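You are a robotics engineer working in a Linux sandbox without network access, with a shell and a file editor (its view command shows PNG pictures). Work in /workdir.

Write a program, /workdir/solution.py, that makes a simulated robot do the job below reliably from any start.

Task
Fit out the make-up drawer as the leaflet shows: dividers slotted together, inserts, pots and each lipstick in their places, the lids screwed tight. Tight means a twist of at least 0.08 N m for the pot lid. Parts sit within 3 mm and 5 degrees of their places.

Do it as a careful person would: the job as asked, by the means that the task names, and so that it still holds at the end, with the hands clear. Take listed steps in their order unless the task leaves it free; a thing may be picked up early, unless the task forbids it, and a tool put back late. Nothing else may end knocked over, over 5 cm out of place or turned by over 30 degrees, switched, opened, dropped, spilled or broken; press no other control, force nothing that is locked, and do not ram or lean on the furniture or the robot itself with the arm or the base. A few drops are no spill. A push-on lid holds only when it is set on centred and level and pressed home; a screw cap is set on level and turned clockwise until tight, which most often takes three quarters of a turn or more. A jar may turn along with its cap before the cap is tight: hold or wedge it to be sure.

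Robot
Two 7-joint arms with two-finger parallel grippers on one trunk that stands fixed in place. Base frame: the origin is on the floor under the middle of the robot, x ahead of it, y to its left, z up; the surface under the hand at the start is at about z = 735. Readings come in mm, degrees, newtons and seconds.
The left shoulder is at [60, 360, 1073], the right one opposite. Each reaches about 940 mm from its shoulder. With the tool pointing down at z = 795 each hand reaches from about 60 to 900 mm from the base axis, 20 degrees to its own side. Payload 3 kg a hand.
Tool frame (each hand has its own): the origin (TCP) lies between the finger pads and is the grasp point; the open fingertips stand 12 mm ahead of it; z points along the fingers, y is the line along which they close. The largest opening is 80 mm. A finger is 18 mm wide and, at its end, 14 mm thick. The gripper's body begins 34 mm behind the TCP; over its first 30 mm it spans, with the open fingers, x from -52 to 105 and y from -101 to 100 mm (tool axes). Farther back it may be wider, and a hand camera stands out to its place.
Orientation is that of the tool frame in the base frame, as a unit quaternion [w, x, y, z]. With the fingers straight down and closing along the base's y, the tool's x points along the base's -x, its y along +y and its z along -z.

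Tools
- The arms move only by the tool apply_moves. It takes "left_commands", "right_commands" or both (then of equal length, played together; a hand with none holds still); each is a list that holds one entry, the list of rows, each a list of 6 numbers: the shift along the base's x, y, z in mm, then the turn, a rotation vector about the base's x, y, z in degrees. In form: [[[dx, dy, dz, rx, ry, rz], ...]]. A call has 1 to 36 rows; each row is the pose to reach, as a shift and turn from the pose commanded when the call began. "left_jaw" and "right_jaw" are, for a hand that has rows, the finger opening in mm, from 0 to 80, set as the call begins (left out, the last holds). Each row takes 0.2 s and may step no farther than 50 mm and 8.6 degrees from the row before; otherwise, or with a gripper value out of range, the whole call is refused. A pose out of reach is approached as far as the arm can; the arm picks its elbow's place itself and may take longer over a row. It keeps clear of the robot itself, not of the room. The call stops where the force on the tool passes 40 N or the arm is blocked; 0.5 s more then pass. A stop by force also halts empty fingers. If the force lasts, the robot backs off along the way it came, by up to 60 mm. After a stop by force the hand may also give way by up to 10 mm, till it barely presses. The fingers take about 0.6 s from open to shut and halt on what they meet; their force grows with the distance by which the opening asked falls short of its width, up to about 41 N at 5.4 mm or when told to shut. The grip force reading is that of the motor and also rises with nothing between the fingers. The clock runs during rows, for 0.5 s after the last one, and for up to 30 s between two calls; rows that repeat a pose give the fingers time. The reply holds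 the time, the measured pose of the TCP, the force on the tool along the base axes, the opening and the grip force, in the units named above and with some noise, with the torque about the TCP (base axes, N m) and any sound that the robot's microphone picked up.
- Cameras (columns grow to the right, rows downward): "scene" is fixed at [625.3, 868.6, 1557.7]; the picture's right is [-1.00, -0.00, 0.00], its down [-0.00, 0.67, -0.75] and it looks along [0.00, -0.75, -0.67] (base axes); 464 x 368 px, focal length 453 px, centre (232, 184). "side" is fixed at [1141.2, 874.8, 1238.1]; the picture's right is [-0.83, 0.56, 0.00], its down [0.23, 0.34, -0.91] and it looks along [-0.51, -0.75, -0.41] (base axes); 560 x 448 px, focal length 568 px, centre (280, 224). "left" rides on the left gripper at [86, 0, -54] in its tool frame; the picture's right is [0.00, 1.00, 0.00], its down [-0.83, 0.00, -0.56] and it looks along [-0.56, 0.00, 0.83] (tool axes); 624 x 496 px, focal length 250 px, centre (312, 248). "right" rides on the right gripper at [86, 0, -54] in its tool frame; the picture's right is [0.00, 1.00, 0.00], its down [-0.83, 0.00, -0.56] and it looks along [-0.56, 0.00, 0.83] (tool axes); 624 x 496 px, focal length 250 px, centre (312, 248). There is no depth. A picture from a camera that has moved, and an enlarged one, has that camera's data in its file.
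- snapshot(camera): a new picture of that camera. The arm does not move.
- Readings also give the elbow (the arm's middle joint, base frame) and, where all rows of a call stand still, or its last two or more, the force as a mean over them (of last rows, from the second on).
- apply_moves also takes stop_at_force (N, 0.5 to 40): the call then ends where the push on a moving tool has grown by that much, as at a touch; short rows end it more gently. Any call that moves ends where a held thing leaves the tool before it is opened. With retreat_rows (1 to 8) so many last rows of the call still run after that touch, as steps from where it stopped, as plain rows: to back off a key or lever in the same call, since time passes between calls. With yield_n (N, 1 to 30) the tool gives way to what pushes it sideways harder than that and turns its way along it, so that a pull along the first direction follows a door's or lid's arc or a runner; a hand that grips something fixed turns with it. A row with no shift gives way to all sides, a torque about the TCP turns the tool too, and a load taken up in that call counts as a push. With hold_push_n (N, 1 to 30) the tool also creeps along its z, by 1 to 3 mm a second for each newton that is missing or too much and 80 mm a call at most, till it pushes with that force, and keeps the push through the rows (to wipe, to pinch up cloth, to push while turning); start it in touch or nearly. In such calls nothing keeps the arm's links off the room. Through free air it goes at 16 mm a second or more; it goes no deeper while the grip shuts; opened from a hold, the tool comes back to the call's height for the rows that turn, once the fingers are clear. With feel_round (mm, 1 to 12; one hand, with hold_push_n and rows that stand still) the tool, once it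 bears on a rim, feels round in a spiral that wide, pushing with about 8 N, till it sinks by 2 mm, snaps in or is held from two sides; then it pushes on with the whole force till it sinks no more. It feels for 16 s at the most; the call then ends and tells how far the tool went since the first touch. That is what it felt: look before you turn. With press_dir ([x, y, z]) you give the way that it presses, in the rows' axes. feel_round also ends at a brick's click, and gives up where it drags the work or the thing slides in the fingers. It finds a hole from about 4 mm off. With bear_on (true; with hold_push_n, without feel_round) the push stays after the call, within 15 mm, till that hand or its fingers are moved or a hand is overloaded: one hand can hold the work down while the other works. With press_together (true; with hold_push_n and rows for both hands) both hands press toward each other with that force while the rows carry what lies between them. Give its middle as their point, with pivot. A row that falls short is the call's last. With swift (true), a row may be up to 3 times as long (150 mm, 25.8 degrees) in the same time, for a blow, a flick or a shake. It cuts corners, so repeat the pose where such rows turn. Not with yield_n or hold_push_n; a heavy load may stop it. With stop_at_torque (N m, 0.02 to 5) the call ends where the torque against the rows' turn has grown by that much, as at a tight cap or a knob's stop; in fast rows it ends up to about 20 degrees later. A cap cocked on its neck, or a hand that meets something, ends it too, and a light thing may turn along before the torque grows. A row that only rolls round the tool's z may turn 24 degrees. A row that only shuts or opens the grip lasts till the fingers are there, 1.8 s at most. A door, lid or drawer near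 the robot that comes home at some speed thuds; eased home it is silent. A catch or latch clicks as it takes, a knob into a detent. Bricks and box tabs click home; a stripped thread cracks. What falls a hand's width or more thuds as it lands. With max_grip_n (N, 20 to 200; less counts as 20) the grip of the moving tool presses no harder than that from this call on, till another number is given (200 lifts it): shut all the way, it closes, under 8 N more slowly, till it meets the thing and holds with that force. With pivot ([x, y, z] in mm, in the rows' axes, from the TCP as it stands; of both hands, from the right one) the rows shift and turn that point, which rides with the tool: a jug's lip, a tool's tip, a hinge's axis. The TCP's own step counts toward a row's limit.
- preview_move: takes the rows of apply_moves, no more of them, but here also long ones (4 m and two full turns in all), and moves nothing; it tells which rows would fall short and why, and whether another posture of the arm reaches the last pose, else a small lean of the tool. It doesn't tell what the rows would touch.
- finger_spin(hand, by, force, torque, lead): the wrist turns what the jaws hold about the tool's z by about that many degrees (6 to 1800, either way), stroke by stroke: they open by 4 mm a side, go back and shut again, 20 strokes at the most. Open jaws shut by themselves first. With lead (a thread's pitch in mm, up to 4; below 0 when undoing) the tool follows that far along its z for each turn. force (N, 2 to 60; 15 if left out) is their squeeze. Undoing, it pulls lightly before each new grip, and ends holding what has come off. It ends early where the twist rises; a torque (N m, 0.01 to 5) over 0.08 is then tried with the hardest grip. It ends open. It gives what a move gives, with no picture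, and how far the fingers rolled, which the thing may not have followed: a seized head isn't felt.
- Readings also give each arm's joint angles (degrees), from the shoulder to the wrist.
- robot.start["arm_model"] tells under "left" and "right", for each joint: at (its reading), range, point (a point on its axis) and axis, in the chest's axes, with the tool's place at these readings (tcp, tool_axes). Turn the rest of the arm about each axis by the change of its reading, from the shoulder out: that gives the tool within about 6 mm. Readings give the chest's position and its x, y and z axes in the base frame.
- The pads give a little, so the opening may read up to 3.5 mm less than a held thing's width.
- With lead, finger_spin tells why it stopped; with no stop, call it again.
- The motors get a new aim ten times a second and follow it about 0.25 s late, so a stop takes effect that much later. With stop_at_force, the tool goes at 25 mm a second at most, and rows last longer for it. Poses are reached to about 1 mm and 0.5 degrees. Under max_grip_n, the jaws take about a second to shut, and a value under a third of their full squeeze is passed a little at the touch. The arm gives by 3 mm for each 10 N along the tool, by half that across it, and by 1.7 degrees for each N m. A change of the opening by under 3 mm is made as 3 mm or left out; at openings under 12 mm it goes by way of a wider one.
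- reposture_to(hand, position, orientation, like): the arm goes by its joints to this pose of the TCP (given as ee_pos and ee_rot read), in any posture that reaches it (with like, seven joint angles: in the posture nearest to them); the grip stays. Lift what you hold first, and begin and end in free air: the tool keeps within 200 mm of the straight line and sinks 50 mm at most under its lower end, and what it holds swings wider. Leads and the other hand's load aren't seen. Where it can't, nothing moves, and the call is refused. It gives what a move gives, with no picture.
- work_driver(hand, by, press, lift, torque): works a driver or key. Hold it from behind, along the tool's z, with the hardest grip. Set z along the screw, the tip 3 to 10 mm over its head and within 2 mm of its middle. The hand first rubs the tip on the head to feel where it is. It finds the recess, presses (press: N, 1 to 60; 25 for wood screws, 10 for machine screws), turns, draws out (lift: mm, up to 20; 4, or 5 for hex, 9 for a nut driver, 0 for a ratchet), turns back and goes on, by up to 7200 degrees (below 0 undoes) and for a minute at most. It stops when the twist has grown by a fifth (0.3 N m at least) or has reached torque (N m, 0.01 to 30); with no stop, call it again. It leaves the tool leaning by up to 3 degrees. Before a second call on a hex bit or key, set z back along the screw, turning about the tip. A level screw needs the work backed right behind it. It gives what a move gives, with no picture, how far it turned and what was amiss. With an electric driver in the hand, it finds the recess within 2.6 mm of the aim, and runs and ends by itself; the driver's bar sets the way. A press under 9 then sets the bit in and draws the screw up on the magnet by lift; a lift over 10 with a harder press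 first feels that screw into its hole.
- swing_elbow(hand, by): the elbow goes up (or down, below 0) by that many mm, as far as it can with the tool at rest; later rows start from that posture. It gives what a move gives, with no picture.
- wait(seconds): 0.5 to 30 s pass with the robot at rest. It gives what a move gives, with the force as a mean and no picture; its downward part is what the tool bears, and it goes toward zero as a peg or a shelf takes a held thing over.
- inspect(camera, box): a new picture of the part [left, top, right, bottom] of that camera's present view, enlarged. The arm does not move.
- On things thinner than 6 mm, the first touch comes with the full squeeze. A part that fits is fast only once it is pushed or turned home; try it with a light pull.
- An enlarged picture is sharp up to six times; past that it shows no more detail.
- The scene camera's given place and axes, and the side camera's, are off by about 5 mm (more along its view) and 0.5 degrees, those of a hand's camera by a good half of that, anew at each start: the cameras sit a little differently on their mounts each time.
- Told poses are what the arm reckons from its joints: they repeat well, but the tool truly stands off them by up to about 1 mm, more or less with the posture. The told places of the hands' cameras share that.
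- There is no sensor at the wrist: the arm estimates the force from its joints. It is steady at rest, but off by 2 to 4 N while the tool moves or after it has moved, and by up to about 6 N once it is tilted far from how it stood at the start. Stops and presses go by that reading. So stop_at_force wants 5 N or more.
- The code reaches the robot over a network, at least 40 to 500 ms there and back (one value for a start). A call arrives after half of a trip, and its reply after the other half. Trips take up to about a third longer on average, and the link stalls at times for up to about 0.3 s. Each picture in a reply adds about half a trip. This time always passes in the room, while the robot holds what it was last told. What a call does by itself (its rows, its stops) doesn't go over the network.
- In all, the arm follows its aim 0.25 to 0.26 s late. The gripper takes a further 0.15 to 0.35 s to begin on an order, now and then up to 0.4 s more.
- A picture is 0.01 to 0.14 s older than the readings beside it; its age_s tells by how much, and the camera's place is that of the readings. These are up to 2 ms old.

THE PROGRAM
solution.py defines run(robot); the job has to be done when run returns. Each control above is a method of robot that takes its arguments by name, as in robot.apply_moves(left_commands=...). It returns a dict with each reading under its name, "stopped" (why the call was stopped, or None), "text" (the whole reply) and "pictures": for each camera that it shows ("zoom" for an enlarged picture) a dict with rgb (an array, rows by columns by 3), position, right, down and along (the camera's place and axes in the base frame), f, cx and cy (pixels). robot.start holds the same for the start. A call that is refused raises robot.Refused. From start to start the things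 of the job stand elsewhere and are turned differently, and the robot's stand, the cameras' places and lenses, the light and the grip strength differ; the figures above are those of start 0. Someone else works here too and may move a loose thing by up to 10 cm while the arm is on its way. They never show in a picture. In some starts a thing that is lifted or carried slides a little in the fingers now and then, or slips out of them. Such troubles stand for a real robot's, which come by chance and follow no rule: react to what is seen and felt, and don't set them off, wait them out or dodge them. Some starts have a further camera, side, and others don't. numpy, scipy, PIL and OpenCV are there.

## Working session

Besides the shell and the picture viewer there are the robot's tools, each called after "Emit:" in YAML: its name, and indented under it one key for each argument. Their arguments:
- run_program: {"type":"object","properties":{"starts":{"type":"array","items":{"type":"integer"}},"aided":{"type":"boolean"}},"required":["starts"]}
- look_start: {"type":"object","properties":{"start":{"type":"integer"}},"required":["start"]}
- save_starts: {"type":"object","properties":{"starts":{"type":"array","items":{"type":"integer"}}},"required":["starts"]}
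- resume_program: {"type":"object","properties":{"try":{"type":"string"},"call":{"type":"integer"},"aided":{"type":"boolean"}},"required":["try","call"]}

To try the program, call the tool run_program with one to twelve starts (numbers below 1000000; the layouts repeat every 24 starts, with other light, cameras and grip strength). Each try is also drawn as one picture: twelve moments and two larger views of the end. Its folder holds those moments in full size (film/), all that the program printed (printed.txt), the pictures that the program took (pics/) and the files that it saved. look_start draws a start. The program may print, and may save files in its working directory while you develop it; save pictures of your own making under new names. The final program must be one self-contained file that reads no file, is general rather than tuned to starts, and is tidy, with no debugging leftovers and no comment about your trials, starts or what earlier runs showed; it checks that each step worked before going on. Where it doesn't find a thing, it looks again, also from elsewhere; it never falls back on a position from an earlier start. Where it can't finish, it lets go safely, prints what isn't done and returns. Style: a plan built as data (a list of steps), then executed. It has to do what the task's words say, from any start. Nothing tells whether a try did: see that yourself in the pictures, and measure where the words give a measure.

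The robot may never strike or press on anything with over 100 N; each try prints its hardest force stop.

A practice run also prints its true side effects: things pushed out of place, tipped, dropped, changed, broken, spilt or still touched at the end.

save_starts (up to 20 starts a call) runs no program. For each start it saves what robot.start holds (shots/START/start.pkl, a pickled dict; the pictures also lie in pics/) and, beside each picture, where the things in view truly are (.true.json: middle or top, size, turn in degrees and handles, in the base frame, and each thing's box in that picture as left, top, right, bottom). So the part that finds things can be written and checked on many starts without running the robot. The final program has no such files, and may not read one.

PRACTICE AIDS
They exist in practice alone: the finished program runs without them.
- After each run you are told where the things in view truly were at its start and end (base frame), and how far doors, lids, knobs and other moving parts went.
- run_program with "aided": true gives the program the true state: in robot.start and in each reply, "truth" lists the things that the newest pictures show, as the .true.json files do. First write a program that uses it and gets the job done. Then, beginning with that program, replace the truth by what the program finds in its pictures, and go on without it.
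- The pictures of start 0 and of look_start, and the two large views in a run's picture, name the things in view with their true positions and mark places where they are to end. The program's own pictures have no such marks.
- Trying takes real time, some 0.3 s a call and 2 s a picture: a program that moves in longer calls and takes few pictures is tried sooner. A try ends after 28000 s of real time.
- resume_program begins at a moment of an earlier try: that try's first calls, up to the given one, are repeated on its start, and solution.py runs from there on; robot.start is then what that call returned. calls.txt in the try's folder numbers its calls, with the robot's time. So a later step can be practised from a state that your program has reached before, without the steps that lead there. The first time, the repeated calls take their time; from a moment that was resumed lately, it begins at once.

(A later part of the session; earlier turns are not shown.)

```bash
cd /workdir && cat src/g_handle*
```

```text
# ---------------------------------------------------------------- picking and placing

# A place for a thing: its host (None: the table), its pose in the host, the height there of the first edge that it has to
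# pass on the way down, how exactly it is lined up over that edge, how far aside it keeps until then, and the least drop.
Place = namedtuple('Place', 'host pose mouth room aside drop', defaults=((0, 0), 0))
# A grip: the tool's pose and the side that it comes from, both in the thing's frame, the width and depth held, and its pitch.
Grip = namedtuple('Grip', 'pose side width depth pitch cost')
# One way to carry a thing: the opening to take it with, the pose that it is to have in its host,
# the opening to leave it with, and how far above that pose the fingers must let go.
Way = namedtuple('Way', 'arm grip opening goal release drop', defaults=(None,) * 4)


def face_grips(shape, face, hold):
    """The grips from the side that the z of a face's frame points to."""
    found, body = [], hand_points(80)[hand_points(80)[:, 2] < -30]
    for heading, offset, depth, pitch in itertools.product(hold.headings, hold.offsets, hold.depths, range(-28, 29, 7)):
        height = hold.top - depth + depth / 2 * np.cos(np.radians(pitch)) + 9 * abs(np.sin(np.radians(pitch)))
        pose = face @ frame(0, 0, height, heading) @ tool_pose(-offset, 0, 0, 0, pitch) @ frame(z=depth / 2 - FINGERTIP)
        if shape.depth(np.eye(4), apply(pose, body)).max() < -5:
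            cost = abs(pitch) / 7 + abs(offset) / 40 + (hold.depths[0] - depth) / 3
            found.append(Grip(pose, face[:3, 2], hold.width, depth, pitch, cost))
    return found


@lru_cache
def top_grips(shape, hold):
    return face_grips(shape, np.eye(4), hold)


@lru_cache
def side_grips(shape, box, period):
    """The grips on a block from its other sides. The fingers close across it; a plate they also take aslant, by its edges."""
    found, plate = [], box[1] < 6
    aslant = [face @ twist([0, 0, 0, roll, 0, 0]) for face in FACES[2:4] for roll in (-32, -16, 16, 32)]
    for face in FACES[1:] + aslant * plate:
        size = abs(face[:3, :3]) @ box
        base = frame(z=box[2] / 2) @ inv(face) @ frame(z=-size[2] / 2)
        axes = [k for k in (0, 1) if size[k] < 62]
        for k in [k for k in axes if abs(face[k, 2]) < 0.5] or axes:
            end = size[1 - k] / 2 - 10
            hold = Hold(size[k], size[2], (14, 8), (90 - 90 * k, 270 - 90 * k), np.linspace(-end, end, 2 * int(end / 24 + 0.9) + 1))
            if plate and size[k] > 6:
                hold = hold._replace(depths=(size[2] + 4, size[2] - 0.5))
            elif not period:
                hold = hold._replace(offsets=(0,), **(dict(headings=ANY) if face is FACES[1] else dict(depths=(26,))))
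            found += face_grips(shape, base, hold)
    return found


def tool_at(pose, grip, back=0.0):
    """The tool's pose for a grip on a thing at a pose, so far back along its way in."""
    return pose @ frame(*back * grip.side) @ grip.pose


def frame_of(host):
    return np.eye(4) if host is None else host.pose


def pressing(point, heading, pitch):
    """The tool pose at which the lowest edge of the fingertips lies across a point."""
    return tool_pose(*point, heading, pitch) @ frame(-9 * np.sign(pitch), 0, -FINGERTIP)


class Handler(Surveyor):
    """Takes things up and sets them into their places."""

    # ---- choosing a way

    def hand_room(self, tool, opening, thing):
        return self.clearance(apply(tool, hand_points(opening)), thing)

    def opening_for(self, thing, start, grip):
        """The cost and the widest opening with which the fingers fit around a thing, or None."""
        tool = tool_at(start, grip, max(0, 7 - grip.depth))
        for cost, slack, margin in ((0, 7, 3), (0.7, 4.5, 1.5), (2, 2.5, 0.7), (3, 1.5, 0.3)):
            opening = max(grip.width + 2 * slack, 13)
            if self.hand_room(tool, opening, thing) > margin:
                return cost, opening
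        return None

    def release_for(self, thing, way, place):
        """The cost, the opening and the drop with which the fingers can let go of a thing, or None."""
        tool = frame_of(place.host) @ way.goal @ way.grip.pose
        guided = min(0.55 * (place.mouth - place.pose[2, 3]), 15)
        for drop, (cost, slack) in itertools.product(np.arange(place.drop, guided + 0.1, 2), ((0, 4), (0.3, 1.5))):
            opening = max(way.grip.width + 2 * slack, 13)
            if self.hand_room(raised(tool, drop), opening, thing) > 0.6:
                return cost + (drop - place.drop) / 6, opening, drop
        return None

    def takings(self, thing, start, grips):
        """The arms and grips that reach a thing at a pose from above, with their costs."""
        for arm, grip in itertools.product(self.arms, grips):
            slant = np.degrees(np.arccos(np.clip(start[2, :3] @ grip.side, -1, 1)))
            if slant < 48:
                setbacks = sum(abs(grip.pose[:3, 1] @ other.pose[:3, 1]) > 0.9 for other in thing.failed_grips)
                strain = arm.strain_below(start @ grip.pose) + (arm.pose[2, 3] > HIGH)
                yield grip.cost + slant / 10 + 2 * setbacks + strain, Way(arm, grip)

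    def ways(self, thing, start, place, takings=None):
        """The ways to carry a thing from a pose to a place, or just to take it, with their costs, the easiest first."""
        if takings is None:
            takings = self.takings(thing, start, top_grips(thing.shape, thing.kind.hold))
        options, order = [], itertools.count()

        def offer(cost, way):
            if cost < np.inf:
                heapq.heappush(options, (cost, next(order), way))

        for taking in takings:
            offer(*taking)
        while options:
            cost, _, way = heapq.heappop(options)
            if way.opening is None:
                if taking := self.opening_for(thing, start, way.grip):
                    offer(cost + taking[0], way._replace(opening=taking[1]))
            elif place is None or way.release:
                yield cost, way
            elif way.goal is None:
                roll = way.arm.posture(start @ way.grip.pose)[2]
                for turn in range(0, 360, thing.kind.period or 45):
                    goal = place.pose @ frame(yaw=turn)
                    leave = frame_of(place.host) @ goal @ way.grip.pose
                    offer(cost + way.arm.strain_below(leave) + abs(roll - way.arm.posture(leave)[2]) / 150, way._replace(goal=goal))
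            elif leaving := self.release_for(thing, way, place):
                offer(cost + leaving[0], way._replace(release=leaving[1], drop=leaving[2]))

    def effort(self, thing, start, place):
        return next(self.ways(thing, start, place), [np.inf])[0]

    def onward(self, thing, way, place):
        """The cost and the easiest way to a place with a given arm and grip; None if there is none."""
        return next(self.ways(thing, thing.pose, place, [(0, Way(*way[:3]))]), None)

    def choose(self, thing, place, takings=None):
        """The easiest way that the robot confirms it can follow, or None."""
        for cost, way in itertools.islice(self.ways(thing, thing.pose, place, takings), 20):
            self.park(self.other(way.arm))
            ends = [thing.pose] if place is None else [thing.pose, frame_of(place.host) @ way.goal]
            stops = [[at_height(tool, TABLE + 150), tool] for tool in (end @ way.grip.pose for end in ends)]
            if way.arm.reaches([pose for over, tool in stops for pose in (over, tool, over)]):
                log('way', thing.kind.name, way.arm.side, 'cost', float(cost), 'at', way.grip.pose[:3, 3], 'pitch', round(pitch_of(thing.pose @ way.grip.pose)), 'stretch', [round(way.arm.posture(s[1])[0]) for s in stops], way.opening, way.release, way.drop)
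                return way
        return None

    # ---- picking

    def watch(self, arm, thing):
        """Make sure that the things that stand around one are still where they were."""
        if gone := self.gone([t for t in self.loose() if t is not thing and apart(t.pose, thing.pose) < 160], [arm.look()]):
            self.lose(*gone)

    def relook(self, arm, thing):
        """Find a thing anew from close by."""
        if thing.carrier is self.rack:
            views = [arm.look()]
            self.sight_host(arm, self.rack, views)
            found = fit(thing.shape, thing.pose, views, [2, 0.3, 0, 0, 0, 0.2], [5, 0, 0, 0, 0, 0], others=self.bodies(thing))
        else:
            views = [arm.look(np.vstack([thing.corners + [x, y, 0] for x, y in square(12)]))]
            if tilt_of(thing.pose) < 1 and thing.kind not in DIVIDERS:
                found = settle(thing.kind, thing.pose, views, self.bodies(thing))
                found = found._replace(pose=nearest_twin(found.pose, thing.pose, thing.kind.period))
            else:
                thing.views = thing.views + views
                pose = polish(thing.kind, thing.pose, thing.views, self.bodies(thing)).pose
                found = refit(thing.shape, pose, views, self.bodies(thing))
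        log('relook', thing.kind.name, untwist(inv(thing.pose) @ found.pose), found.score, found.count)
        if found.count > 25:
            if found.score < 0.5:
                self.lose(thing)
            thing.pose = found.pose

    def close_on(self, thing, way):
        """Feel down to a grip and shut the fingers. A flat thing is taken with the fingertips on what it lies on."""
        arm, grip = way.arm, way.grip
        target = tool_at(thing.pose, grip, -2 * (grip.depth < 6))
        for _ in range(2):
            touched = arm.feel(target)
            short = norm(arm.pose[:3, 3] - tool_at(thing.pose, grip)[:3, 3])
            if short < (3 if touched or grip.depth < 6 else 1.2):
                break
        log('grip', thing.kind.name, untwist(inv(tool_at(thing.pose, grip)) @ arm.pose))
        if short > 3.5 or not max(grip.width - 5, 1.5) < arm.jaws(0) < grip.width + 2.5:
            thing.failed_grips, thing.views = thing.failed_grips + [grip], []
            arm.jaws(way.opening)
            arm.go(tool_at(thing.pose, grip, grip.depth + 15), 10)
            raise Trouble(f'the fingers did not get hold of the {thing.kind.name}')

    def grasp(self, thing, way):
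        arm, grip = way.arm, way.grip
        clear = max(grip.depth, thing.kind.hold.depths[0])
        self.travel(arm, raised(tool_at(thing.pose, grip, clear + 12), 48), way.opening)
        self.relook(arm, thing)
        self.watch(arm, thing)
        arm.go(tool_at(thing.pose, grip, clear + 12))
        self.relook(arm, thing)
        if self.hand_room(tool_at(thing.pose, grip, max(0, 7 - grip.depth)), way.opening, thing) < -0.5:
            raise Trouble(f'the fingers have no room around the {thing.kind.name}')
        self.close_on(thing, way)

    def take_over(self, thing, way):
        """Note that a thing is in a hand now, squared and centred by the fingers."""
        thing.hand_to(way.arm)
        off = untwist(thing.local @ way.grip.pose)
        thing.way, thing.gripped = way, twist(off * [thing.kind is not POT, 0, 1, 0, 1, 0]) @ inv(way.grip.pose)

    def pick(self, thing, way):
        self.grasp(thing, way)
        stood, thing.origin = tilt_of(thing.pose) < 1, (way.arm, way.arm.pose)
        self.take_over(thing, way)
        way.arm.go(raised(way.arm.pose, 25), 8)
        if not stood:
            self.sight_load(way.arm, thing, [way.arm.look(), way.arm.look(thing.corners)], 0)

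    # ---- placing

    def sight_load(self, arm, thing, views, doubt=0.055):
        """Measure where the held thing sits in the hand: as it was gripped, unless a slide fits better by more than the doubt."""
        start, others = arm.pose @ thing.gripped, self.bodies(thing) + self.other(arm).body
        pivot = arm.pose @ inv(tool_pose(0, 0, 0, 0, thing.way.grip.pitch))
        sigma, spans = ([1, 0.7, 0.3, 0.2, 0.2, 0.5], [3, 0]) if thing.kind in DIVIDERS else ([1, 0.7, 0.7, 0.5, 1, 2], [2, 1])
        firm = fit(thing.shape, start, views, sigma, spans + [0, 0, 0, 0], pivot, others)
        slides = [fit(thing.shape, pivot @ frame(z=-down) @ inv(pivot) @ start, views, np.add(sigma, [0, 0, 2, 0, 2, 0]),
                      [0, 1, 3, 0, 8, 0], pivot, others) for down in (-2, 2, 7, 12) if doubt < 1]
        best = max([firm] + slides, key=lambda f: contrast(thing.shape, f.pose, views, others) * (1 + doubt * (f is firm)))
        log('load', 'SLID' * (best is not firm), *[x for f in (firm, best)[:1 + (best is not firm)] for x in (untwist(inv(pivot) @ f.pose @ inv(start) @ pivot), f.score, contrast(thing.shape, f.pose, views, others))], best.count, arm.width)
        if best.score < 0.25:
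            raise Trouble(f'the {thing.kind.name} is not to be seen in the hand')
        thing.pose = best.pose
        if best is not firm:
            thing.gripped = thing.local

    def sight(self, arm, thing, host):
        """Measure the held thing and its host. A divider is seen edge-on, so over the drawer its tilt is felt instead."""
        views = [arm.look(None if host in (self.drawer, self.rack, None) else host.corners), arm.look(thing.corners)]
        self.sight_load(arm, thing, views, 1 if thing.kind in DIVIDERS and host is self.drawer else 0.055)
        if host is not None:
            self.sight_host(arm, host, views)

    def level_on_rim(self, arm, thing, way, shifts):
        """Let a held divider bear on the rim beside its grooves, which sets it level in the fingers and tells its height.

        Shifted along its length first, it finds the rim with its lower end however much it is tilted."""
        for shift in shifts + [0]:
            tool = self.drawer.pose @ at_height(way.goal, RIM) @ frame(shift, 8) @ inv(thing.local)
            arm.go(at_height(arm.pose, tool[2, 3] + 35), 8)
            arm.go(raised(tool, 35))
            touched = arm.feel(raised(tool, 0 if shift else -10), step=1.5)
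        log('rim', touched, arm.pose[2, 3] - tool[2, 3], arm.force)
        if not touched:
            raise Trouble(f'the {thing.kind.name} did not meet the rim')
        thing.pose = self.drawer.pose @ levelled(inv(self.drawer.pose) @ thing.pose, RIM)
        thing.gripped = thing.local
        arm.go(raised(arm.pose, 6), 3)

    def line_up(self, arm, thing, place, way):
        """Bring the held thing exactly over the mouth of its place, judged by the worst corner of its foot."""
        foot = thing.shape.corners[thing.shape.corners[:, 2] < 1]
        for _ in range(6):
            self.sight(arm, thing, place.host)
            goal = frame_of(place.host) @ at_height(way.goal, place.mouth + 2.5)
            miss = abs(apply(inv(goal) @ thing.pose, foot) - foot)
            log('miss', miss.max(0), untwist(inv(goal) @ thing.pose))
            if miss[:, :2].max() < place.room and miss[:, 2].max() < 1.5:
                return
            # The arm cannot turn by less than half a degree, and a small shift sideways comes true only as it sinks.
            turn = untwist(goal @ inv(thing.pose))[3:]
            tool = twist([*goal[:3, 3], *turn * (abs(turn) > 0.26)]) @ frame(*-thing.pose[:3, 3]) @ arm.pose
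            arm.play(arm.line(arm.pose, raised(tool, 5), 3, 2)[-28:] + [raised(tool, dz) for dz in (4, 2.5, 1, 0)], stop_at_force=7)

    def lower(self, arm, thing, place, way):
        """Lower the lined-up thing into its place. Tells whether it went all the way in."""
        bottom = (frame_of(place.host) @ way.goal)[2, 3] + way.drop
        arm.feel(raised(arm.pose, bottom - thing.pose[2, 3] - 3 * (way.drop == 0)), step=1.5)
        log('down', thing.pose[2, 3] - bottom, untwist(inv(frame_of(place.host) @ way.goal) @ thing.pose), arm.force)
        return thing.pose[2, 3] < bottom + (5 if thing.kind in DIVIDERS else 2.5)

    def put(self, thing, place, way):
        arm, grooves = way.arm, thing.kind in DIVIDERS and place.host is self.drawer
        gate = frame(*place.aside) @ at_height(way.goal, place.mouth + 2.5)
        above = frame_of(place.host) @ gate
        self.travel(arm, at_height(above, max(TABLE + 72, above[2, 3] + 20 + 12 * grooves)) @ inv(thing.local))
        if place.host and place.host.carrier:
            self.sight_host(arm, place.host.carrier, [arm.look()])
        self.sight(arm, thing, place.host)
        if not grooves:
            arm.go(at_height(frame_of(place.host) @ gate, thing.pose[2, 3]) @ inv(thing.local))
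            if arm.feel(frame_of(place.host) @ gate @ inv(thing.local)):
                raise Trouble(f'the {thing.kind.name} met something on its way down')
        for again in (False, True, True, True):
            if grooves:
                self.level_on_rim(arm, thing, way, [5, -5] * again)
            elif again:
                self.sight_load(arm, thing, [arm.look(), arm.look(thing.corners)], 0)
            self.line_up(arm, thing, place, way)
            start = arm.pose
            if self.lower(arm, thing, place, way):
                break
            log('RETRY')
            arm.go(raised(start, 3), 4)
        else:
            raise Trouble(f'the {thing.kind.name} did not go in')
        thing.hand_to(place.host)
        thing.local, thing.failed_grips = way.goal, []
        arm.jaws(way.release)
        arm.go(raised(arm.pose, thing.kind.hold.depths[0] + 35), 8)

    # ---- pressing with the fingertips

    def reach_down(self, point, opening, *without):
        """The arm and the tool pose with which the fingertips most easily press on a point."""
        options = []
        for arm, pitch, turn in itertools.product(self.arms, (0, 7, 14, 21, -7, -14), range(0, 360, 15)):
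            tool = pressing(point, heading_of(arm.pose) + turn, pitch)
            options.append((arm.strain_below(tool) + abs(pitch) / 7 + abs(wrap(turn)) / 90 + 2 * (arm.pose[2, 3] > HIGH), arm, tool))
        for cost, arm, tool in sorted(options, key=lambda option: option[0]):
            if cost < np.inf and self.clearance(apply(raised(tool, 2), hand_points(opening)), *without) > 1:
                return arm, tool
        raise Trouble('the fingertips cannot get there')

    def touch(self, arm, tool, force=6, above=4):
        """Feel down to a pose at which the fingertips should meet something. Gives how much higher they met it."""
        arm.go(raised(tool, above), 8)
        if not arm.feel(raised(tool, -8 - force / 3), force, 1.5):
            raise Trouble('the fingertips met nothing')
        return arm.pose[2, 3] - tool[2, 3]

    def rub(self, arm, centre, target, turn, push):
        """Press the touching fingertips on a thing, draw its centre to a target, turn it about that, and lift off."""
        touch, down = inv(frame(*centre)) @ arm.pose, dict(hold_push_n=push, press_dir=[0, 0, -1])
        arm.play([arm.pose] * 6, **down)
        shares = np.r_[np.linspace(0, 1, int(norm(target - centre) / 4) + 2)[1:], np.ones(int(abs(turn) / 8.3) + 2)]
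        turns = np.r_[np.linspace(0, turn, len(shares) - 1), turn]
        rows = [frame(*centre + share * (target - centre), 0, angle) @ touch for share, angle in zip(shares, turns)]
        for part in np.array_split(rows, len(rows) // 37 + 1):
            arm.play([at_height(row, arm.pose[2, 3]) for row in part], **down)
        log('rub', arm.side, round(pitch_of(arm.pose)), turn, push, 'off', arm.pose[:2, 3] - rows[-1][:2, 3], arm.force)
        arm.play([raised(arm.pose, dz) for dz in (4, 12, 22, 32, 32)])
```

```bash
cd /workdir && cat src/g_pass* src/h_job* src/i_plan*
```

```text
# ---------------------------------------------------------------- turning things over, from hand to hand

STAND_OFF = 190


def hands_apart(first, second):
    """Whether two hands can hold a thing with these grips, and come and go, without touching."""
    for grip, other in ((first, second), (second, first)):
        solid, points = hand_shape(round(other.width + 12), True), hand_points(round(grip.width + 12))
        for back, other_back in ((0, 0), (20, 0), (50, 0), (0, 20), (0, 50)):
            if solid.depth(tool_at(np.eye(4), other, other_back), apply(tool_at(np.eye(4), grip, back), points)).max() > -4:
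                return False
    return True


class Passer(Handler):
    """Brings a thing that lies the wrong way up into a grip from above by passing it from hand to hand."""

    def meetings(self, thing, ways):
        """Poses of a thing over the table in which two hands can hold it, each from its own side, the easiest first."""
        left, right = (apply(way.grip.pose, [0, 0, -250]) for way in sorted(ways, key=lambda way: -way.arm.sign))
        square_up = twist([0, 0, 0, *Rotation.align_vectors([[0, 1, 0]], [left - right])[0].as_rotvec(degrees=True)])
        rolled = [twist([0, 0, 0, 0, roll, 0]) @ square_up @ frame(*-thing.shape.middle) for roll in range(0, 360, 15)]
        dips = [np.array([(pose @ way.grip.pose)[2, 1:3] for way in ways]) for pose in rolled]
        rolled = [(pose, dip[:, 1].sum()) for pose, dip in zip(rolled, dips) if abs(dip[:, 0]).max() < 0.8 and dip[:, 1].max() < 0.15]
        options = []
        for x, y in lattice(range(320, 701, 60), range(-480, 481, 60)):
            inside, beside = -gap(square(1, x, y), self.table), gap(square(1, x, y), self.drawer.outline)
            for (pose, dip), turn in itertools.product(rolled * int(inside > 0), range(-45, 46, 15)):
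                pose = frame(x, y, TABLE + 130, turn) @ pose
                strain = sum(way.arm.strain(tool_at(pose, way.grip, back), 30) for way in ways for back in (0, STAND_OFF))
                cost = strain + 2 * dip + abs(turn - bearing((x, y))) / 50 + max(0, 3 - inside / 40) + np.clip(1.5 - beside / 40, 0, 1.5)
                options += [(cost, pose)] * int(cost < np.inf)
        for _, pose in sorted(options, key=lambda option: option[0])[:200]:
            hands = [apply(tool_at(pose, way.grip, back), hand_points(80)) for way in ways for back in (0, 60, 120, STAND_OFF)]
            points = np.vstack(hands + [apply(pose, thing.shape.points)])
            if apply(inv(self.leaflet.pose), points)[:, 1].max() < 40:
                for lift in range(-70, 80, 15):
                    if self.clearance(points + [0, 0, lift], thing) > 22:
                        yield raised(pose, lift)
                        break

    def chain(self, thing, place):
        """The easiest row of grips, in one hand after the other, that ends with a way to a place; None if there is none."""
        tops, sides = top_grips(thing.shape, thing.kind.hold), side_grips(thing.shape, thing.kind.box, thing.kind.period)
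        nexts = {arm: [(6 + grip.cost, Way(arm, grip, grip.width + 12)) for grip in sides if grip.pitch == 0] for arm in self.arms}
        for arm, grip in itertools.product(self.arms, tops):
            way = Way(arm, grip, max(grip.width + 12, 13))
            cost, onward = self.onward(thing, way, place) or (9, None)
            if onward or thing.kind not in DIVIDERS:
                nexts[arm].append((grip.cost + cost, way._replace(goal=place.pose)))
        firsts = itertools.islice(self.ways(thing, thing.pose, None, self.takings(thing, thing.pose, sides + tops)), 40)
        order = itertools.count()
        options, unreachable = [(cost, next(order), [way]) for cost, way in firsts], set()
        for _ in range(4000):
            if not options:
                break
            cost, _, ways = heapq.heappop(options)
            if id(ways[0]) in unreachable or len(ways) > 1 and not hands_apart(ways[-2].grip, ways[-1].grip):
                continue
            if ways[-1].goal is None:
                for more, way in nexts[self.other(ways[-1].arm)]:
                    if len(ways) < 2 or way.goal is not None:
                        heapq.heappush(options, (cost + more, next(order), ways + [way]))
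            elif not self.choose(thing, None, [(0, ways[0])]):
                unreachable.add(id(ways[0]))
            elif all(next(self.meetings(thing, pair), None) is not None for pair in zip(ways, ways[1:])):
                log('chain', cost, [(w.arm.side, w.grip.side.round(), w.grip.pose[:3, 3].round(), w.grip.pitch) for w in ways])
                return ways
        return None

    def hand_over(self, thing, way):
        """Pass a held thing to the other hand, which takes it in a given way."""
        giver, taker = thing.way, way.arm
        self.park(taker)
        for pose in itertools.islice(self.meetings(thing, [giver, way]), 12):
            offer, start = pose @ inv(thing.local), tool_at(pose, way.grip, STAND_OFF)
            if giver.arm.reaches([raised(offer, 60), offer, tool_at(pose, giver.grip, STAND_OFF)]):
                self.route(giver.arm, offer)
                if taker.reaches([start, pose @ way.grip.pose]):
                    break
        else:
            raise Trouble(f'the hands cannot meet to pass on the {thing.kind.name}')
        log('meeting', apply(pose, thing.shape.middle), offer[:3, 2], start[:3, 2])
        self.sight_load(giver.arm, thing, [giver.arm.look(), giver.arm.look(thing.corners)], 0)
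        self.route(taker, tool_at(thing.pose, way.grip, STAND_OFF), way.opening)
        try:
            for back in (60, 15):
                taker.go(tool_at(thing.pose, way.grip, way.grip.depth + back), 25)
                pivot = frame(*apply(thing.pose, thing.shape.middle)) @ frame(*-taker.pose[:3, 3]) @ taker.pose
                found = fit(thing.shape, thing.pose, [taker.look(thing.corners)], [2, 2, 1, 1, 1, 1], [4, 4, 0, 0, 0, 0], pivot,
                            self.bodies(thing) + giver.arm.body)
                log('offered', untwist(inv(pivot) @ found.pose @ inv(thing.pose) @ pivot), found.score, found.count)
                if found.score < 0.4:
                    raise Trouble(f'the {thing.kind.name} is not to be seen in the {giver.arm.side} hand')
                thing.pose = found.pose
            self.close_on(thing, way)
        except Trouble:
            taker.go(tool_at(thing.pose, way.grip, STAND_OFF), 25, way.opening)
            self.park(taker)
            raise
        retreat = frame(*thing.pose[:3, :3] @ giver.grip.side * STAND_OFF) @ giver.arm.pose
        self.take_over(thing, way)
        giver.arm.jaws(giver.grip.width + 12)
        with suppress(FellShort):
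            giver.arm.go(retreat, 20)
        self.park(giver.arm)
        self.sight_load(taker, thing, [taker.look(), taker.look(thing.corners)], 0)


# ---------------------------------------------------------------- the job

GENTLE_PUSH, LIGHT_PUSH, FIRM_PUSH, PRESS_OPENING = 6, 10, 24, 20


class Job(Passer):
    """Carries out the steps of the plan. parts holds the things that are in their places, by name."""

    def __init__(self, robot):
        super().__init__(robot)
        self.parts, self.seats, self.done = {}, {}, set()

    def survey_table(self, step):
        self.take_stock()
        self.parts[step.part] = self.drawer

    def place_of(self, step):
        return step.place._replace(host=self.parts[step.place.host])

    def undo(self, part, why):
        """Count a part as not in its place after all, so that its steps come up again."""
        del self.parts[part]
        self.done = {(action, name) for action, name in self.done if name != part}
        raise Trouble(why)

    # ---- bringing things within reach

    def rack_room(self, pose):
        """How near the rack and its dividers would come to other things at a pose."""
        riders = self.riders(self.rack)
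        points = np.vstack([apply(pose @ t.local, t.shape.points) for t in riders] + [apply(pose, self.rack.shape.points)])
        return self.clearance(np.c_[points[:, :2], np.full(len(points), TABLE + 10)], self.rack, *riders)

    def rack_path(self, kind, place):
        """The small slide and turn of the rack that best brings its dividers of a kind within reach, or None."""
        start, options = self.rack.pose, []
        for shift, turn in [(0, 0), *itertools.product(range(-40, 41, 8), range(-24, 25, 8))]:
            path = [start @ frame(0, share * shift, 0, share * turn) for share in np.linspace(0.1, 1, 10)]
            near_home = apart(path[-1], self.rack_home) < 42 and abs(yaw_of(inv(self.rack_home) @ path[-1])) < 25
            if not options or near_home and min(map(self.rack_room, path[1::2])) > 3:
                self.rack.pose = path[-1]
                cost = max(self.effort(t, t.pose, place) for t in self.riders(self.rack) if t.kind is kind)
                options.append((cost + abs(shift) / 40 + abs(turn) / 24 + 1, path) if options else (cost, None))
                self.rack.pose = start
        return min(options, key=lambda option: option[0])[1]

    def shift_rack(self, path):
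        """Move the rack along a path, holding it by a divider."""
        start, riders = self.rack.pose, self.riders(self.rack)
        log('shift rack', untwist(inv(start) @ path[-1]))
        handle = min(riders, key=lambda t: self.effort(t, t.pose, None))
        takings = []
        for cost, way in self.takings(handle, handle.pose, top_grips(handle.shape, handle.kind.hold)):
            end = path[-1] @ handle.local @ way.grip.pose
            if self.clearance(apply(end, hand_points(13)), self.rack, *riders) > 3:
                takings.append((cost + way.arm.strain_below(end), way))
        way = self.choose(handle, None, takings)
        if way is None:
            raise Trouble('the rack is out of reach')
        self.grasp(handle, way)
        arm, grip = way.arm, inv(start) @ way.arm.pose
        arm.play([pose @ grip for pose in path + path[-1:]], stop_at_force=15)
        self.rack.pose = levelled(arm.pose @ inv(grip), TABLE)
        arm.jaws(way.opening)
        arm.go(raised(arm.pose, 90), 15)
        self.sight_host(arm, self.rack, [arm.look()])

    def rests(self, thing):
        """Places to set a thing aside: free slots for a divider, else spots among the other things with room for the fingers."""
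        if thing.kind in DIVIDERS:
            return [Place(self.rack, frame(0, y, RACK_FLOOR), RACK_RIBS, 0.5) for y in self.free_slots(thing)]
        points = ground(self.drawer.pose[:3, 3], 500, 20, TABLE).reshape(-1, 3)
        outlines = [t.outline for t in self.things if t is not thing and t.carrier is None]
        return [Place(None, frame(x, y, TABLE, yaw), TABLE, 3) for x, y, _ in points if gap(square(1, x, y), self.table) < -30
                and min(gap(disc(50) + [x, y], outline) for outline in outlines) > 0 for yaw in (0, 45)]

    def relay(self, thing, place):
        """Set a thing down where another grip, or the other arm, can take it on to its place."""
        rests = self.rests(thing)
        costs = [self.effort(thing, thing.pose, rest) + self.effort(thing, frame_of(rest.host) @ rest.pose, place) for rest in rests]
        for k in np.argsort(costs)[:5]:
            if costs[k] < np.inf and (way := self.choose(thing, rests[k])):
                log('relay to', rests[k].pose[:2, 3], costs[k], len(rests))
                self.pick(thing, way)
                self.put(thing, rests[k], way)
                return
        raise Trouble(f'the {thing.kind.name} is out of reach')

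    # ---- putting things in

    def supply(self, kind, place):
        """The thing of a kind, not yet used, to take for a place: one that is in the way, else the easiest to carry."""
        self.seek_missing()
        for _ in range(2):
            spare = [t for t in self.things if t.kind is kind and t not in self.parts.values()]
            if spare:
                return min(spare, key=lambda t: len(spare) > 1 and (
                    not self.lies_in(t, place), len(t.failed_grips) // 2, not self.in_the_way(t), self.effort(t, t.pose, place)))
            if not self.seek_everywhere(kind):
                raise Trouble(f'no {kind.name} is to be found')

    def in_the_way(self, thing):
        """Whether a loose thing lies in the drawer or on the rack."""
        return thing.carrier is None and any(gap(thing.outline, t.outline) < 0 for t in (self.drawer, self.rack, *self.riders(self.rack)))

    def lies_in(self, thing, place):
        """Whether a thing has got into a place, if not all the way."""
        goal = frame_of(place.host) @ place.pose
        off = untwist(inv(nearest_twin(goal, thing.pose, thing.kind.period)) @ thing.pose)
        return norm(off[:2]) < 4 and norm(off[3:]) < 8 and off[2] < max(3, 0.6 * (place.mouth - place.pose[2, 3]))

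    def carry(self, thing, place):
        if thing.carrier is self.rack and self.effort(thing, thing.pose, place) > 9:
            if path := self.rack_path(thing.kind, place):
                self.shift_rack(path)
        way = self.choose(thing, place)
        if way is None:
            if tilt_of(thing.pose) < 20:
                self.relay(thing, place)
            elif way := self.turn_over(thing, place):
                return self.put(thing, place, way)
            way = self.choose(thing, place)
        if way is None:
            raise Trouble(f'the {thing.kind.name} is out of reach')
        self.pick(thing, way)
        self.put(thing, place, way)

    def turn_over(self, thing, place):
        """Get a thing that has fallen over into a grip from above. Gives the way on to its place, or sets it down upright."""
        ways = self.chain(thing, place)
        if ways is None:
            raise Trouble(f'the fingers cannot get at the {thing.kind.name}')
        self.pick(thing, ways[0])
        for way in ways[1:]:
            self.hand_over(thing, way)
        if onward := self.onward(thing, thing.way, place):
            return onward[1]
        return self.set_aside(thing)

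    def press_home(self, divider, seat):
        """Push a divider down into its grooves and notches, and feel that it is down."""
        arm, tool = self.reach_down(apply(seat, [0, 0, DIVIDER_HEIGHT]), 0, divider)
        self.travel(arm, raised(tool, 55), 0)
        high = self.touch(arm, tool, 12, 55)
        log('pressed', high)
        if 1.5 <= high < 19:
            high = self.touch(arm, tool, 25, high + 5)
            log('pressed', high)
        arm.go(raised(tool, 55), 15)
        if high >= 1.5:
            self.lose(divider)

    def confirm(self, thing, place):
        """See that a thing sits in its place."""
        seat = nearest_twin(place.host.pose @ place.pose, thing.pose, thing.kind.period)
        arm = min(self.arms, key=lambda arm: norm(arm.pose[:3, 3] - seat[:3, 3]))
        thing.hand_to(place.host)
        thing.pose = seat
        if norm(arm.pose[:3, 3] - seat[:3, 3]) > 120:
            self.glance(self.nearest_arm(seat[:3, 3]), seat[:3, 3], TABLE + 130)
        views = [arm.look(), arm.look(thing.corners)]
        self.sight_host(arm, self.drawer, views)
        spans = [0, 0, 0, 0, 0, 0] if thing.kind in DIVIDERS else [3, 3, 0, 0, 0, 4]
        found = fit(thing.shape, thing.pose, views, [2, 2, 0.7, 0.3, 0.3, 3], spans, others=self.bodies(thing))
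        log('check', thing.kind.name, untwist(inv(thing.pose) @ found.pose), found.score, found.count)
        if found.score < 0.55:
            self.lose(thing)

    def fit_in(self, step):
        place = self.place_of(step)
        thing = self.supply(step.kind, place)
        if not self.lies_in(thing, place):
            self.carry(thing, place)
        if thing.kind in DIVIDERS:
            self.press_home(thing, self.drawer.pose @ place.pose)
        self.confirm(thing, place)
        self.parts[step.part], self.seats[step.part] = thing, place.pose

    # ---- screwing lids tight

    def stroke_for(self, lid):
        """The length, the arm, the first heading and the pitch of a long clockwise stroke on top of a lid."""
        top, best = np.r_[lid.pose[:2, 3], TABLE + FLOOR + LID_SEATED + LID_HEIGHT], (0, None)
        skin = hand_points(PRESS_OPENING)
        for pitch, arm in itertools.product((0, 7, -7, 14, -14, 17, 20), sorted(self.arms, key=lambda arm: arm.pose[2, 3] > HIGH)):
            headings = bearing(top - arm.shoulder) + np.sort(arm.sign * np.arange(*arm.roll_range, 8))[::-1]
            tools = [pressing(top, heading, pitch) for heading in headings]
            free = [arm.strain_below(tool) < np.inf and self.clearance(apply(tool, skin), lid, lid.carrier) > -0.5 for tool in tools]
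            for ok, run in itertools.groupby(zip(headings, free), key=lambda pair: pair[1]):
                run = [heading for heading, _ in run]
                if ok and run[0] - run[-1] - 8 > best[0]:
                    best = (min(run[0] - run[-1] - 8, 280), arm, run[0] - 4, pitch)
            if best[0] >= 70:
                break
        if best[0] < 24:
            raise Trouble('the lid is out of reach')
        return best

    def over_lid(self, step, whole=False):
        """Hover over a lid and see where its pot stands. Gives the arm, the tool's pose on the lid and the room to turn."""
        lid = self.parts[step.part]
        pot = lid.carrier
        length, arm, heading, pitch = self.stroke_for(lid)
        heading -= 0 if whole else min(length / 2 - 12, 40)
        self.travel(arm, raised(pressing(apply(lid.pose, [0, 0, LID_HEIGHT]), heading, pitch), 28), PRESS_OPENING)
        self.sight_host(arm, self.drawer, [arm.look()])
        views = [arm.look(np.vstack([pot.corners, lid.corners]))]
        found = fit(pot.shape.plus(lid.shape, lid.local), levelled(pot.pose, TABLE + FLOOR), views, [2, 2, 0.3, 0, 0, 3],
                    [5, 5, 0, 0, 0, 7], others=self.bodies(lid, pot))
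        log('pot', untwist(inv(self.drawer.pose @ step.place.pose) @ nearest_twin(found.pose, self.drawer.pose, 90)), found.score, found.count)
        if found.score < 0.35:
            raise Trouble('the lid is not to be seen on its pot')
        pot.pose = found.pose
        return arm, pressing(apply(lid.pose, [0, 0, LID_HEIGHT]), heading, pitch), length

    def turn_lid(self, step, arm, turn, push):
        self.rub(arm, self.parts[step.part].pose[:2, 3], (self.drawer.pose @ step.place.pose)[:2, 3], turn, push)

    def screw_down(self, step):
        """Turn a lid clockwise under a light push until it sinks no further."""
        lid, heights, total, push = self.parts[step.part], [], 0, LIGHT_PUSH
        while push < FIRM_PUSH and total < 2500:
            arm, tool, length = self.over_lid(step, whole=True)
            height = lid.local[2, 3] + self.touch(arm, tool)
            log('height', total, height)
            earlier = [before for turned, before in heights if turned <= total - 250]
            heights.append((total, height))
            lid.local = frame(z=max(height - length * THREAD / 360, LID_SEATED))
            if earlier and earlier[-1] - height < 0.55:
                if height < LID_SEATED + 1.5:
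                    arm.go(raised(arm.pose, 30), 10)
                    return
                push, heights = push + 6, heights[-1:]
            self.turn_lid(step, arm, -length, push)
            total += length
        self.undo(step.part, 'the lid does not take the thread')

    def tighten(self, step):
        """Wind a seated lid up in short strokes under a firm push, with which the fingertips slip only when it is tight."""
        for _ in range(4):
            arm, tool, _ = self.over_lid(step)
            self.touch(arm, tool)
            self.turn_lid(step, arm, -22, FIRM_PUSH)

    def centre(self, step):
        """Draw a closed pot back to the middle of its cell, with a push too gentle to loosen the lid."""
        pot = self.parts[step.part].carrier
        for _ in range(6):
            arm, tool, _ = self.over_lid(step)
            goal = nearest_twin(self.drawer.pose @ step.place.pose, pot.pose, 90)
            turn = yaw_of(inv(pot.pose) @ goal)
            if apart(goal, pot.pose) < 1.5 and abs(turn) < 2.5:
                return
            self.touch(arm, tool)
            self.turn_lid(step, arm, turn, GENTLE_PUSH)
        raise Trouble('the pot does not stay in the middle of its cell')

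    def look_over(self, step):
        """See once more that all the parts sit in their places, and bring up the steps again for those that do not."""
        middle = self.drawer.pose[:3, 3]
        arm = self.nearest_arm(middle)
        views = [view for turn in (-70, 0, 70) for view in self.glance(arm, middle, TABLE + 150, turn, self.drawer.corners)]
        self.sight_host(arm, self.drawer, views)
        for part, thing in list(self.parts.items())[1:]:
            found = refit(thing.shape, thing.pose, views, self.bodies(thing), 3)
            seat = nearest_twin(thing.carrier.pose @ self.seats[part], found.pose, thing.kind.period)
            log('FINAL', part, untwist(inv(seat) @ found.pose)[[0, 1, 5]], round(float(found.score), 2), found.count, untwist(inv(found.pose) @ fit(thing.shape, found.pose, views, [2, 2, 2, 1, 1, 2], others=self.bodies(thing)).pose)[2:5])
            if found.score > 0.5 and self.riders(thing):
                thing.pose = found.pose
            if found.count > 60 and found.score < 0.3 and not self.riders(thing):
                self.forget(thing)
                self.undo(part, f'the {part} is not in its place')
            if thing.kind is POT and found.score > 0.5 and (apart(seat, found.pose) > 2.3 or abs(yaw_of(inv(seat) @ found.pose)) > 4):
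                self.done -= {(Job.centre, name) for name, lid in self.parts.items() if lid.carrier is thing}

    # ---- the frame around the steps

    def set_aside(self, thing):
        """Put a held thing down at the nearest resting place."""
        rests = sorted(self.rests(thing), key=lambda rest: apart(frame_of(rest.host) @ rest.pose, thing.pose))
        for rest in rests[:40]:
            if onward := self.onward(thing, thing.way, rest):
                self.put(thing, rest, onward[1])
                return

    def clear_hands(self):
        """Set down whatever a hand still holds, and raise the hands."""
        for arm in self.arms:
            thing = self.load(arm)
            if thing and arm.jaws(0) > 1.5:
                with suppress(Trouble, self.robot.Refused):
                    self.set_aside(thing)
            if thing and thing.carrier is arm:
                with suppress(Trouble, self.robot.Refused):
                    if arm.width > 1.5 and thing.origin[0] is arm:
                        self.travel(arm, raised(thing.origin[1], 25))
                    if arm.width > 1.5:
                        arm.feel(raised(arm.pose, TABLE - 3 - thing.corners[:, 2].min()))
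                arm.jaws(max(thing.way.grip.width + 6, 13))
                log('LET GO', thing.kind.name, thing.pose[:3, 3] - [0, 0, TABLE])
                self.forget(thing)
            if arm.pose[2, 3] < TABLE + 140:
                arm.play(arm.line(arm.pose, at_height(arm.pose, TABLE + 150), 12))

    def attempt(self, step):
        """Try a step once, and leave the hands free if it goes wrong."""
        try:
            step.action(self, step)
            self.done.add((step.action, step.part))
        except (Trouble, self.robot.Refused) as trouble:
            print(f'{step.part}: {trouble}')
            log('TROUBLE', step.part, trouble)
            self.clear_hands()


# ---------------------------------------------------------------- the plan, in the leaflet's order

# needs: the parts that have to be in their places before the step.
Step = namedtuple('Step', 'action part needs kind place', defaults=((), None, None))
ATTEMPTS = 10


def groove(x, y, yaw, drop):
    return Place('drawer', frame(x, y, FLOOR, yaw), RIM, 0.7, drop=drop)


def cell(x, y, room):
    return Place('drawer', frame(x, y, FLOOR), GRID, room, (-2.5 * np.sign(x) * (abs(x) > 90), -2.5 * np.sign(y)))


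def hole(x, y):
    return Place('lipstick stand', frame(x, y, 12 if y > 0 else 6), 40 if y > 0 else 33, 0.4)


LONGS = {'back long divider': 32, 'front long divider': -32}
SHORTS = {'left short divider': -64, 'middle short divider': 0, 'right short divider': 64}
INSERTS = ((CADDY, -32, -64), (PAD, 32, 0), (STAND, -32, 64))
LIPSTICKS = ((RED, -13.5, -13.5), (ORANGE, 13.5, -13.5), (BLACK, -13.5, 13.5), (BLUE, 13.5, 13.5))
CORNERS = {'back left': (-96, 64), 'back right': (96, 64), 'front left': (-96, -64), 'front right': (96, -64)}
PLAN = [
    Step(Job.survey_table, 'drawer'),
    *[Step(Job.fit_in, part, ['drawer'], LONG, groove(0, y, 0, 0)) for part, y in LONGS.items()],
    # A short divider is let go just before the notches interlock, so that it can find its own way into them.
    *[Step(Job.fit_in, part, LONGS, SHORT, groove(x, 0, 90, 15)) for part, x in SHORTS.items()],
    *[Step(Job.fit_in, kind.name, SHORTS, kind, cell(x, y, 0.6)) for kind, x, y in INSERTS],
    *[Step(Job.fit_in, kind.name, [STAND.name], kind, hole(x, y)) for kind, x, y in LIPSTICKS],
    *[Step(Job.fit_in, f'{corner} pot', SHORTS, POT, cell(*xy, 0.8)) for corner, xy in CORNERS.items()],
    *[step for corner, xy in CORNERS.items() for step in (
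        Step(Job.fit_in, f'{corner} lid', [f'{corner} pot'], LID, Place(f'{corner} pot', frame(z=LID_RESTING), POT_HEIGHT, 0.4)),
        *[Step(action, f'{corner} lid', [f'{corner} lid'], LID, cell(*xy, 0)) for action in (Job.screw_down, Job.tighten, Job.centre)])],
    Step(Job.look_over, 'drawer', ['drawer']),
]


def run(robot):
    job, attempts = Job(robot), [0] * len(PLAN)
    while True:
        left = [k for k, step in enumerate(PLAN) if (step.action, step.part) not in job.done]
        ready = [k for k in left if attempts[k] < ATTEMPTS and all(part in job.parts for part in PLAN[k].needs)]
        if not ready:
            break
        attempts[ready[0]] += 1
        job.attempt(PLAN[ready[0]])
    for arm in job.arms:
        with suppress(Trouble, robot.Refused):
            job.park(arm)
    print('Not done: ' + ', '.join(dict.fromkeys(PLAN[k].part for k in left)) if left else 'The drawer is fitted out.')
```

```bash
cd /workdir && ls; ls tries 2>/dev/null | tail -5; cat rep.sh; cat x_dev.py; cat x_run.py; cat show.py; cat t35.py; cat t36.py
```

```text
dev.py
dims.py
exp.py
explib.py
fitlib.py
m1.py
m2.py
mk.py
mkpic.py
mkres.py
mont.py
ortho.py
pics
rep.sh
runs
shots
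show.py
solution.py
src
start0
sub.py
t1.py
t10.py
t11.py
t12.py
t13.py
t14.py
t15.py
t16.py
t2.py
t20.py
t21.py
t22.py
t23.py
t24.py
t24b.py
t25.py
t26.py
t27.py
t28.py
t29.py
t3.py
t30.py
t31.py
t32.py
t33.py
t34.py
t35.py
t36.py
t37.py
t38.py
t39.py
t4.py
t40.py
t41.py
t42.py
t43.py
t5.py
t6.py
t7.py
t8.py
t9.py
tmp
truth.py
x_a.py
x_b.py
x_c.py
x_d.py
x_dev.py
x_div.py
x_drop.py
x_e.py
x_f.py
x_g.py
x_h.py
x_i.py
x_q.py
x_run.py
x_slip.py
x_survey.py
x_t.py
#!/bin/bash
# rep.sh RUNPREFIX: short report of each log
for d in runs/$1_start*; do echo "== $d $(grep -c RETRY $d/log.txt) retries, $(grep -c SLID $d/log.txt) slid"; grep -E "TROUBLE|UNWIND|LET GO|\] sought|chain|stopped|TEXT|Trace|Error|relay|nudge" $d/log.txt | sed 's/; the commanded pose.*//; s/(the readings.*//; s/ in rack.*//' | cut -c1-${2:-150} | head -${3:-30}; done
import resource, pickle, time, traceback, base64
LOG=open('log.txt','w'); REC=[]; CALLS=[0]
def log(*a):
    f=lambda x: np.array2string(np.asarray(x,float),precision=2,suppress_small=True,max_line_width=200) if isinstance(x,(np.ndarray,float,np.floating)) else str(x)
    LOG.write(f'[{CALLS[0]}/{len(REC)}] '+' '.join(f(x) for x in a)+'\n'); LOG.flush()
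class Counting:
    def __init__(s,r): s._r=r; s.start=r.start; s.Refused=r.Refused
    def __getattr__(s,n):
        g=getattr(s._r,n)
        def call(**k):
            CALLS[0]+=1; r=g(**k)
            if not isinstance(r,dict): return r
            if r.get('stopped') and 'as was asked' not in str(r['stopped']): log('   stopped:',str(r['stopped'])[:160])
            for key in r:
                if 'sound' in key or 'heard' in key: log('   sound:',r[key])
            s.last=r
            for line in str(r['text'] if isinstance(r,dict) else '').splitlines():
                if any(w in line.lower() for w in ('sound','heard','microphone','crack','thud','click')): log('   TEXT:',line[:200])
            return r
        return call
SCENE=[None]
def state_of(sc):
    idx=lambda c: c.side if isinstance(c,Arm) else sc.things.index(c) if c in sc.things else None
    return dict(things=[(t.kind.name,t.local,idx(t.carrier)) for t in sc.things],gripped=[getattr(t,'gripped',None) for t in sc.things],done=[(a.__name__,p) for a,p in getattr(sc,'done',())],parts={n:sc.things.index(t) for n,t in getattr(sc,'parts',{}).items() if t in sc.things},extra={k:getattr(sc,k,None) for k in ('table','rack_home')},arms=[dict(mount=a.mount,white=a.white,camera=a.camera,shoulder=a.shoulder,roll_range=a.roll_range,pose=a.pose,width=a.width) for a in sc.arms])
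_look=Arm.look
def look(self,points=None):
    v=_look(self,points)
    REC.append(dict(jpg=cv2.imencode('.jpg',v.rgb,[1,97])[1],told=v.told,pose=v.pose,white=v.white,f=v.focal,centre=v.centre,tool=self.pose,width=self.width,side=self.side,call=CALLS[0],state=state_of(SCENE[0]) if SCENE[0] else None)); return v
Arm.look=look
MARKS={}
def mark(sc,name): MARKS[name]=(CALLS[0],state_of(sc)); log('== mark',name)
def restore(cls,robot,st):
    sc=cls.__new__(cls); sc.robot=robot; sc.arms=[]; sc.things=[]
    for side,d in zip(('left','right'),st['arms']):
        a=Arm.__new__(Arm); a.robot=robot; a.side=side; a.sign=1 if side=='left' else -1; a.__dict__.update(d); a.parking=tool_pose(346,525*a.sign,1100,0); a.easy_joints=[10,-17,8,135,3,62,17]
        if robot is not None:
            r=robot.wait(seconds=0.5); a.note(r); a.lens=View(robot.snapshot(camera=side)['pictures'][side])
        sc.arms.append(a)
    K={k.name:k for k in globals().values() if isinstance(k,Kind)}
    for n,l,c in st['things']: sc.add(K[n],l)
    for t,(n,l,c) in zip(sc.things,st['things']):
        t.carrier=None if c is None else sc.arms[c=='right'] if isinstance(c,str) else sc.things[c]; t.local=l
    one=lambda k: next((t for t in sc.things if t.kind is k),None)
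    sc.drawer,sc.leaflet,sc.rack=one(DRAWER),one(LEAFLET),one(RACK)
    sc.seats={s.part:s.place.pose for s in PLAN if s.action is Job.fit_in}; sc.missing=[]; sc.parts={n:sc.things[i] for n,i in st.get('parts',{}).items()}; sc.__dict__.update(st.get('extra',{}))
    for t,g in zip(sc.things,st.get('gripped',[])): t.gripped=g
    sc.done={(getattr(Job,a),p) for a,p in st.get('done',[])}
    return sc
def dump(): pickle.dump(dict(rec=REC,marks=MARKS),open('rec.pkl','wb'))
def run(robot):
    t0=time.time(); G=globals(); left=[]
    try:
        job=restore(Job,Counting(robot),STATE) if 'STATE' in G else Job(Counting(robot)); SCENE[0]=job
        attempts=[0]*len(PLAN)
        if 'STATE' in G and not job.done: job.done={(s.action,s.part) for s in PLAN[:FIRST]}
        while True:
            left=[k for k,step in enumerate(PLAN[:G.get('LAST',99)]) if (step.action,step.part) not in job.done]
            ready=[k for k in left if attempts[k]<G.get("TRIES",8) and all(part in job.parts for part in PLAN[k].needs)]
            if not ready: break
            n=ready[0]; attempts[n]+=1
            if attempts[n]==1: mark(job,f's{n}')
            log('#### STEP',n,PLAN[n].part,PLAN[n].action.__name__,'cpu',round(time.process_time()),'MB',resource.getrusage(0).ru_maxrss//1024,round(time.time()-t0))
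            job.attempt(PLAN[n])
        mark(job,'end')
        for arm in job.arms: job.park(arm)
    except Exception: log(traceback.format_exc()); print('CRASH')
    print('left',left,'calls',CALLS[0],'pics',len(REC),'time',round(time.time()-t0),'cpu',round(time.process_time()),'MB',resource.getrusage(0).ru_maxrss//1024); dump()
"""show.py run scale names i j k ... : pictures i with the state known at that picture"""
from dev import *; S=load()
from mont import montage
run,scale,names=sys.argv[1],float(sys.argv[2]),sys.argv[3]
d,view,scene=load_rec(S,run)
ims=[]
for a in sys.argv[4:]:
    i=int(a); v=view(i); im=draw(S,scene(i),v,None if names=='all' else names.split(',')); cv2.putText(im,a,(5,20),0,.7,(0,255,255),2); ims.append(im)
montage(ims,2 if len(ims)<5 else 3,'/workdir/tmp/a.png',scale)
"""collect in-hand sightings -> tmp/inhand.pkl"""
from dev import *; S=load(); import re
out=[]
for run in sys.argv[1:]:
    d,view,scene=load_rec(S,run)
    L=open(f'runs/{run}/log.txt').read().splitlines()
    first={}
    for l in L:
        m=re.match(r'\[(\d+)/(\d+)\] load',l)
        if not m: continue
        n=int(m[2]); call=int(m[1]); idx=[i for i in (n-2,n-1) if d['rec'][i]['call']>=call-1]
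        st=d['rec'][n-1]['state']; k=[i for i,t in enumerate(st['things']) if isinstance(t[2],str)][0]
        key=(k,st['things'][k][0]); g=first.setdefault(key,st['gripped'][k])
        out.append(dict(run=run,idx=idx,k=k,name=st['things'][k][0],gripped=g,state=st,recs=[{a:b for a,b in d['rec'][i].items() if a!='state'} for i in idx]))
pickle.dump(out,open('tmp/inhand.pkl','wb')); from collections import Counter; print(Counter(o['name'] for o in out))
"""in-hand fit under assumed slides: errors against the consensus"""
from dev import *; S=load(); load_rec(S,'045_start15'); S.log=lambda *a:None
import time,collections
A=pickle.load(open('tmp/inhand.pkl','rb')); pat=sys.argv[1]; stride=int(sys.argv[2])
A=[a for a in A if pat in a['name']][::stride]
slides=[(0,0,0),(0,3,0),(0,6,0),(1,9,4),(0,1,6),(-1,3,-6)]
res=collections.defaultdict(list); bad=[]; t0=time.time()
for a in A:
    V=[]
    for r in a['recs']:
        r=dict(r); r['rgb']=cv2.imdecode(r['jpg'],1); V.append(mkview(S,r))
    sc=S.restore(S.Job,None,a['state']); t=sc.things[a['k']]; arm=t.carrier; arm.pose=V[-1].tool
    pitch=S.pitch_of(np.linalg.inv(a['gripped'])); t.way=S.Way(arm,S.Grip(None,None,0,0,pitch,0))
    pivot=np.linalg.inv(S.tool_pose(0,0,0,0,pitch))
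    ref=None; foot=t.shape.corners[t.shape.corners[:,2]<1]
    for sl in slides:
        t.gripped=pivot@S.twist([sl[0],0,sl[1],0,sl[2],0])@np.linalg.inv(pivot)@a['gripped']
        try: sc.sight_load(arm,t,V,*([9] if ref is None else []))
        except S.Trouble: pass
        if ref is None:
            ref=t.pose; sc.sight_load(arm,t,V)
        e=abs(S.apply(np.linalg.inv(ref)@t.pose,foot)-foot).max(0); res[sl].append((e[:2].max(),e[2]))
        if e[:2].max()>1 or e[2]>2: bad.append((a['run'],a['idx'],sl,e.round(1)))
for sl,e in res.items():
    e=np.array(e); print(sl,len(e),'xy med %.2f p90 %.2f >1: %d'%(np.median(e[:,0]),np.percentile(e[:,0],90),(e[:,0]>1).sum()),' z med %.2f >2: %d'%(np.median(e[:,1]),(e[:,1]>2).sum()))
print(round(time.time()-t0),'s')
if len(sys.argv)>3:
    for b in bad: print(b)
```

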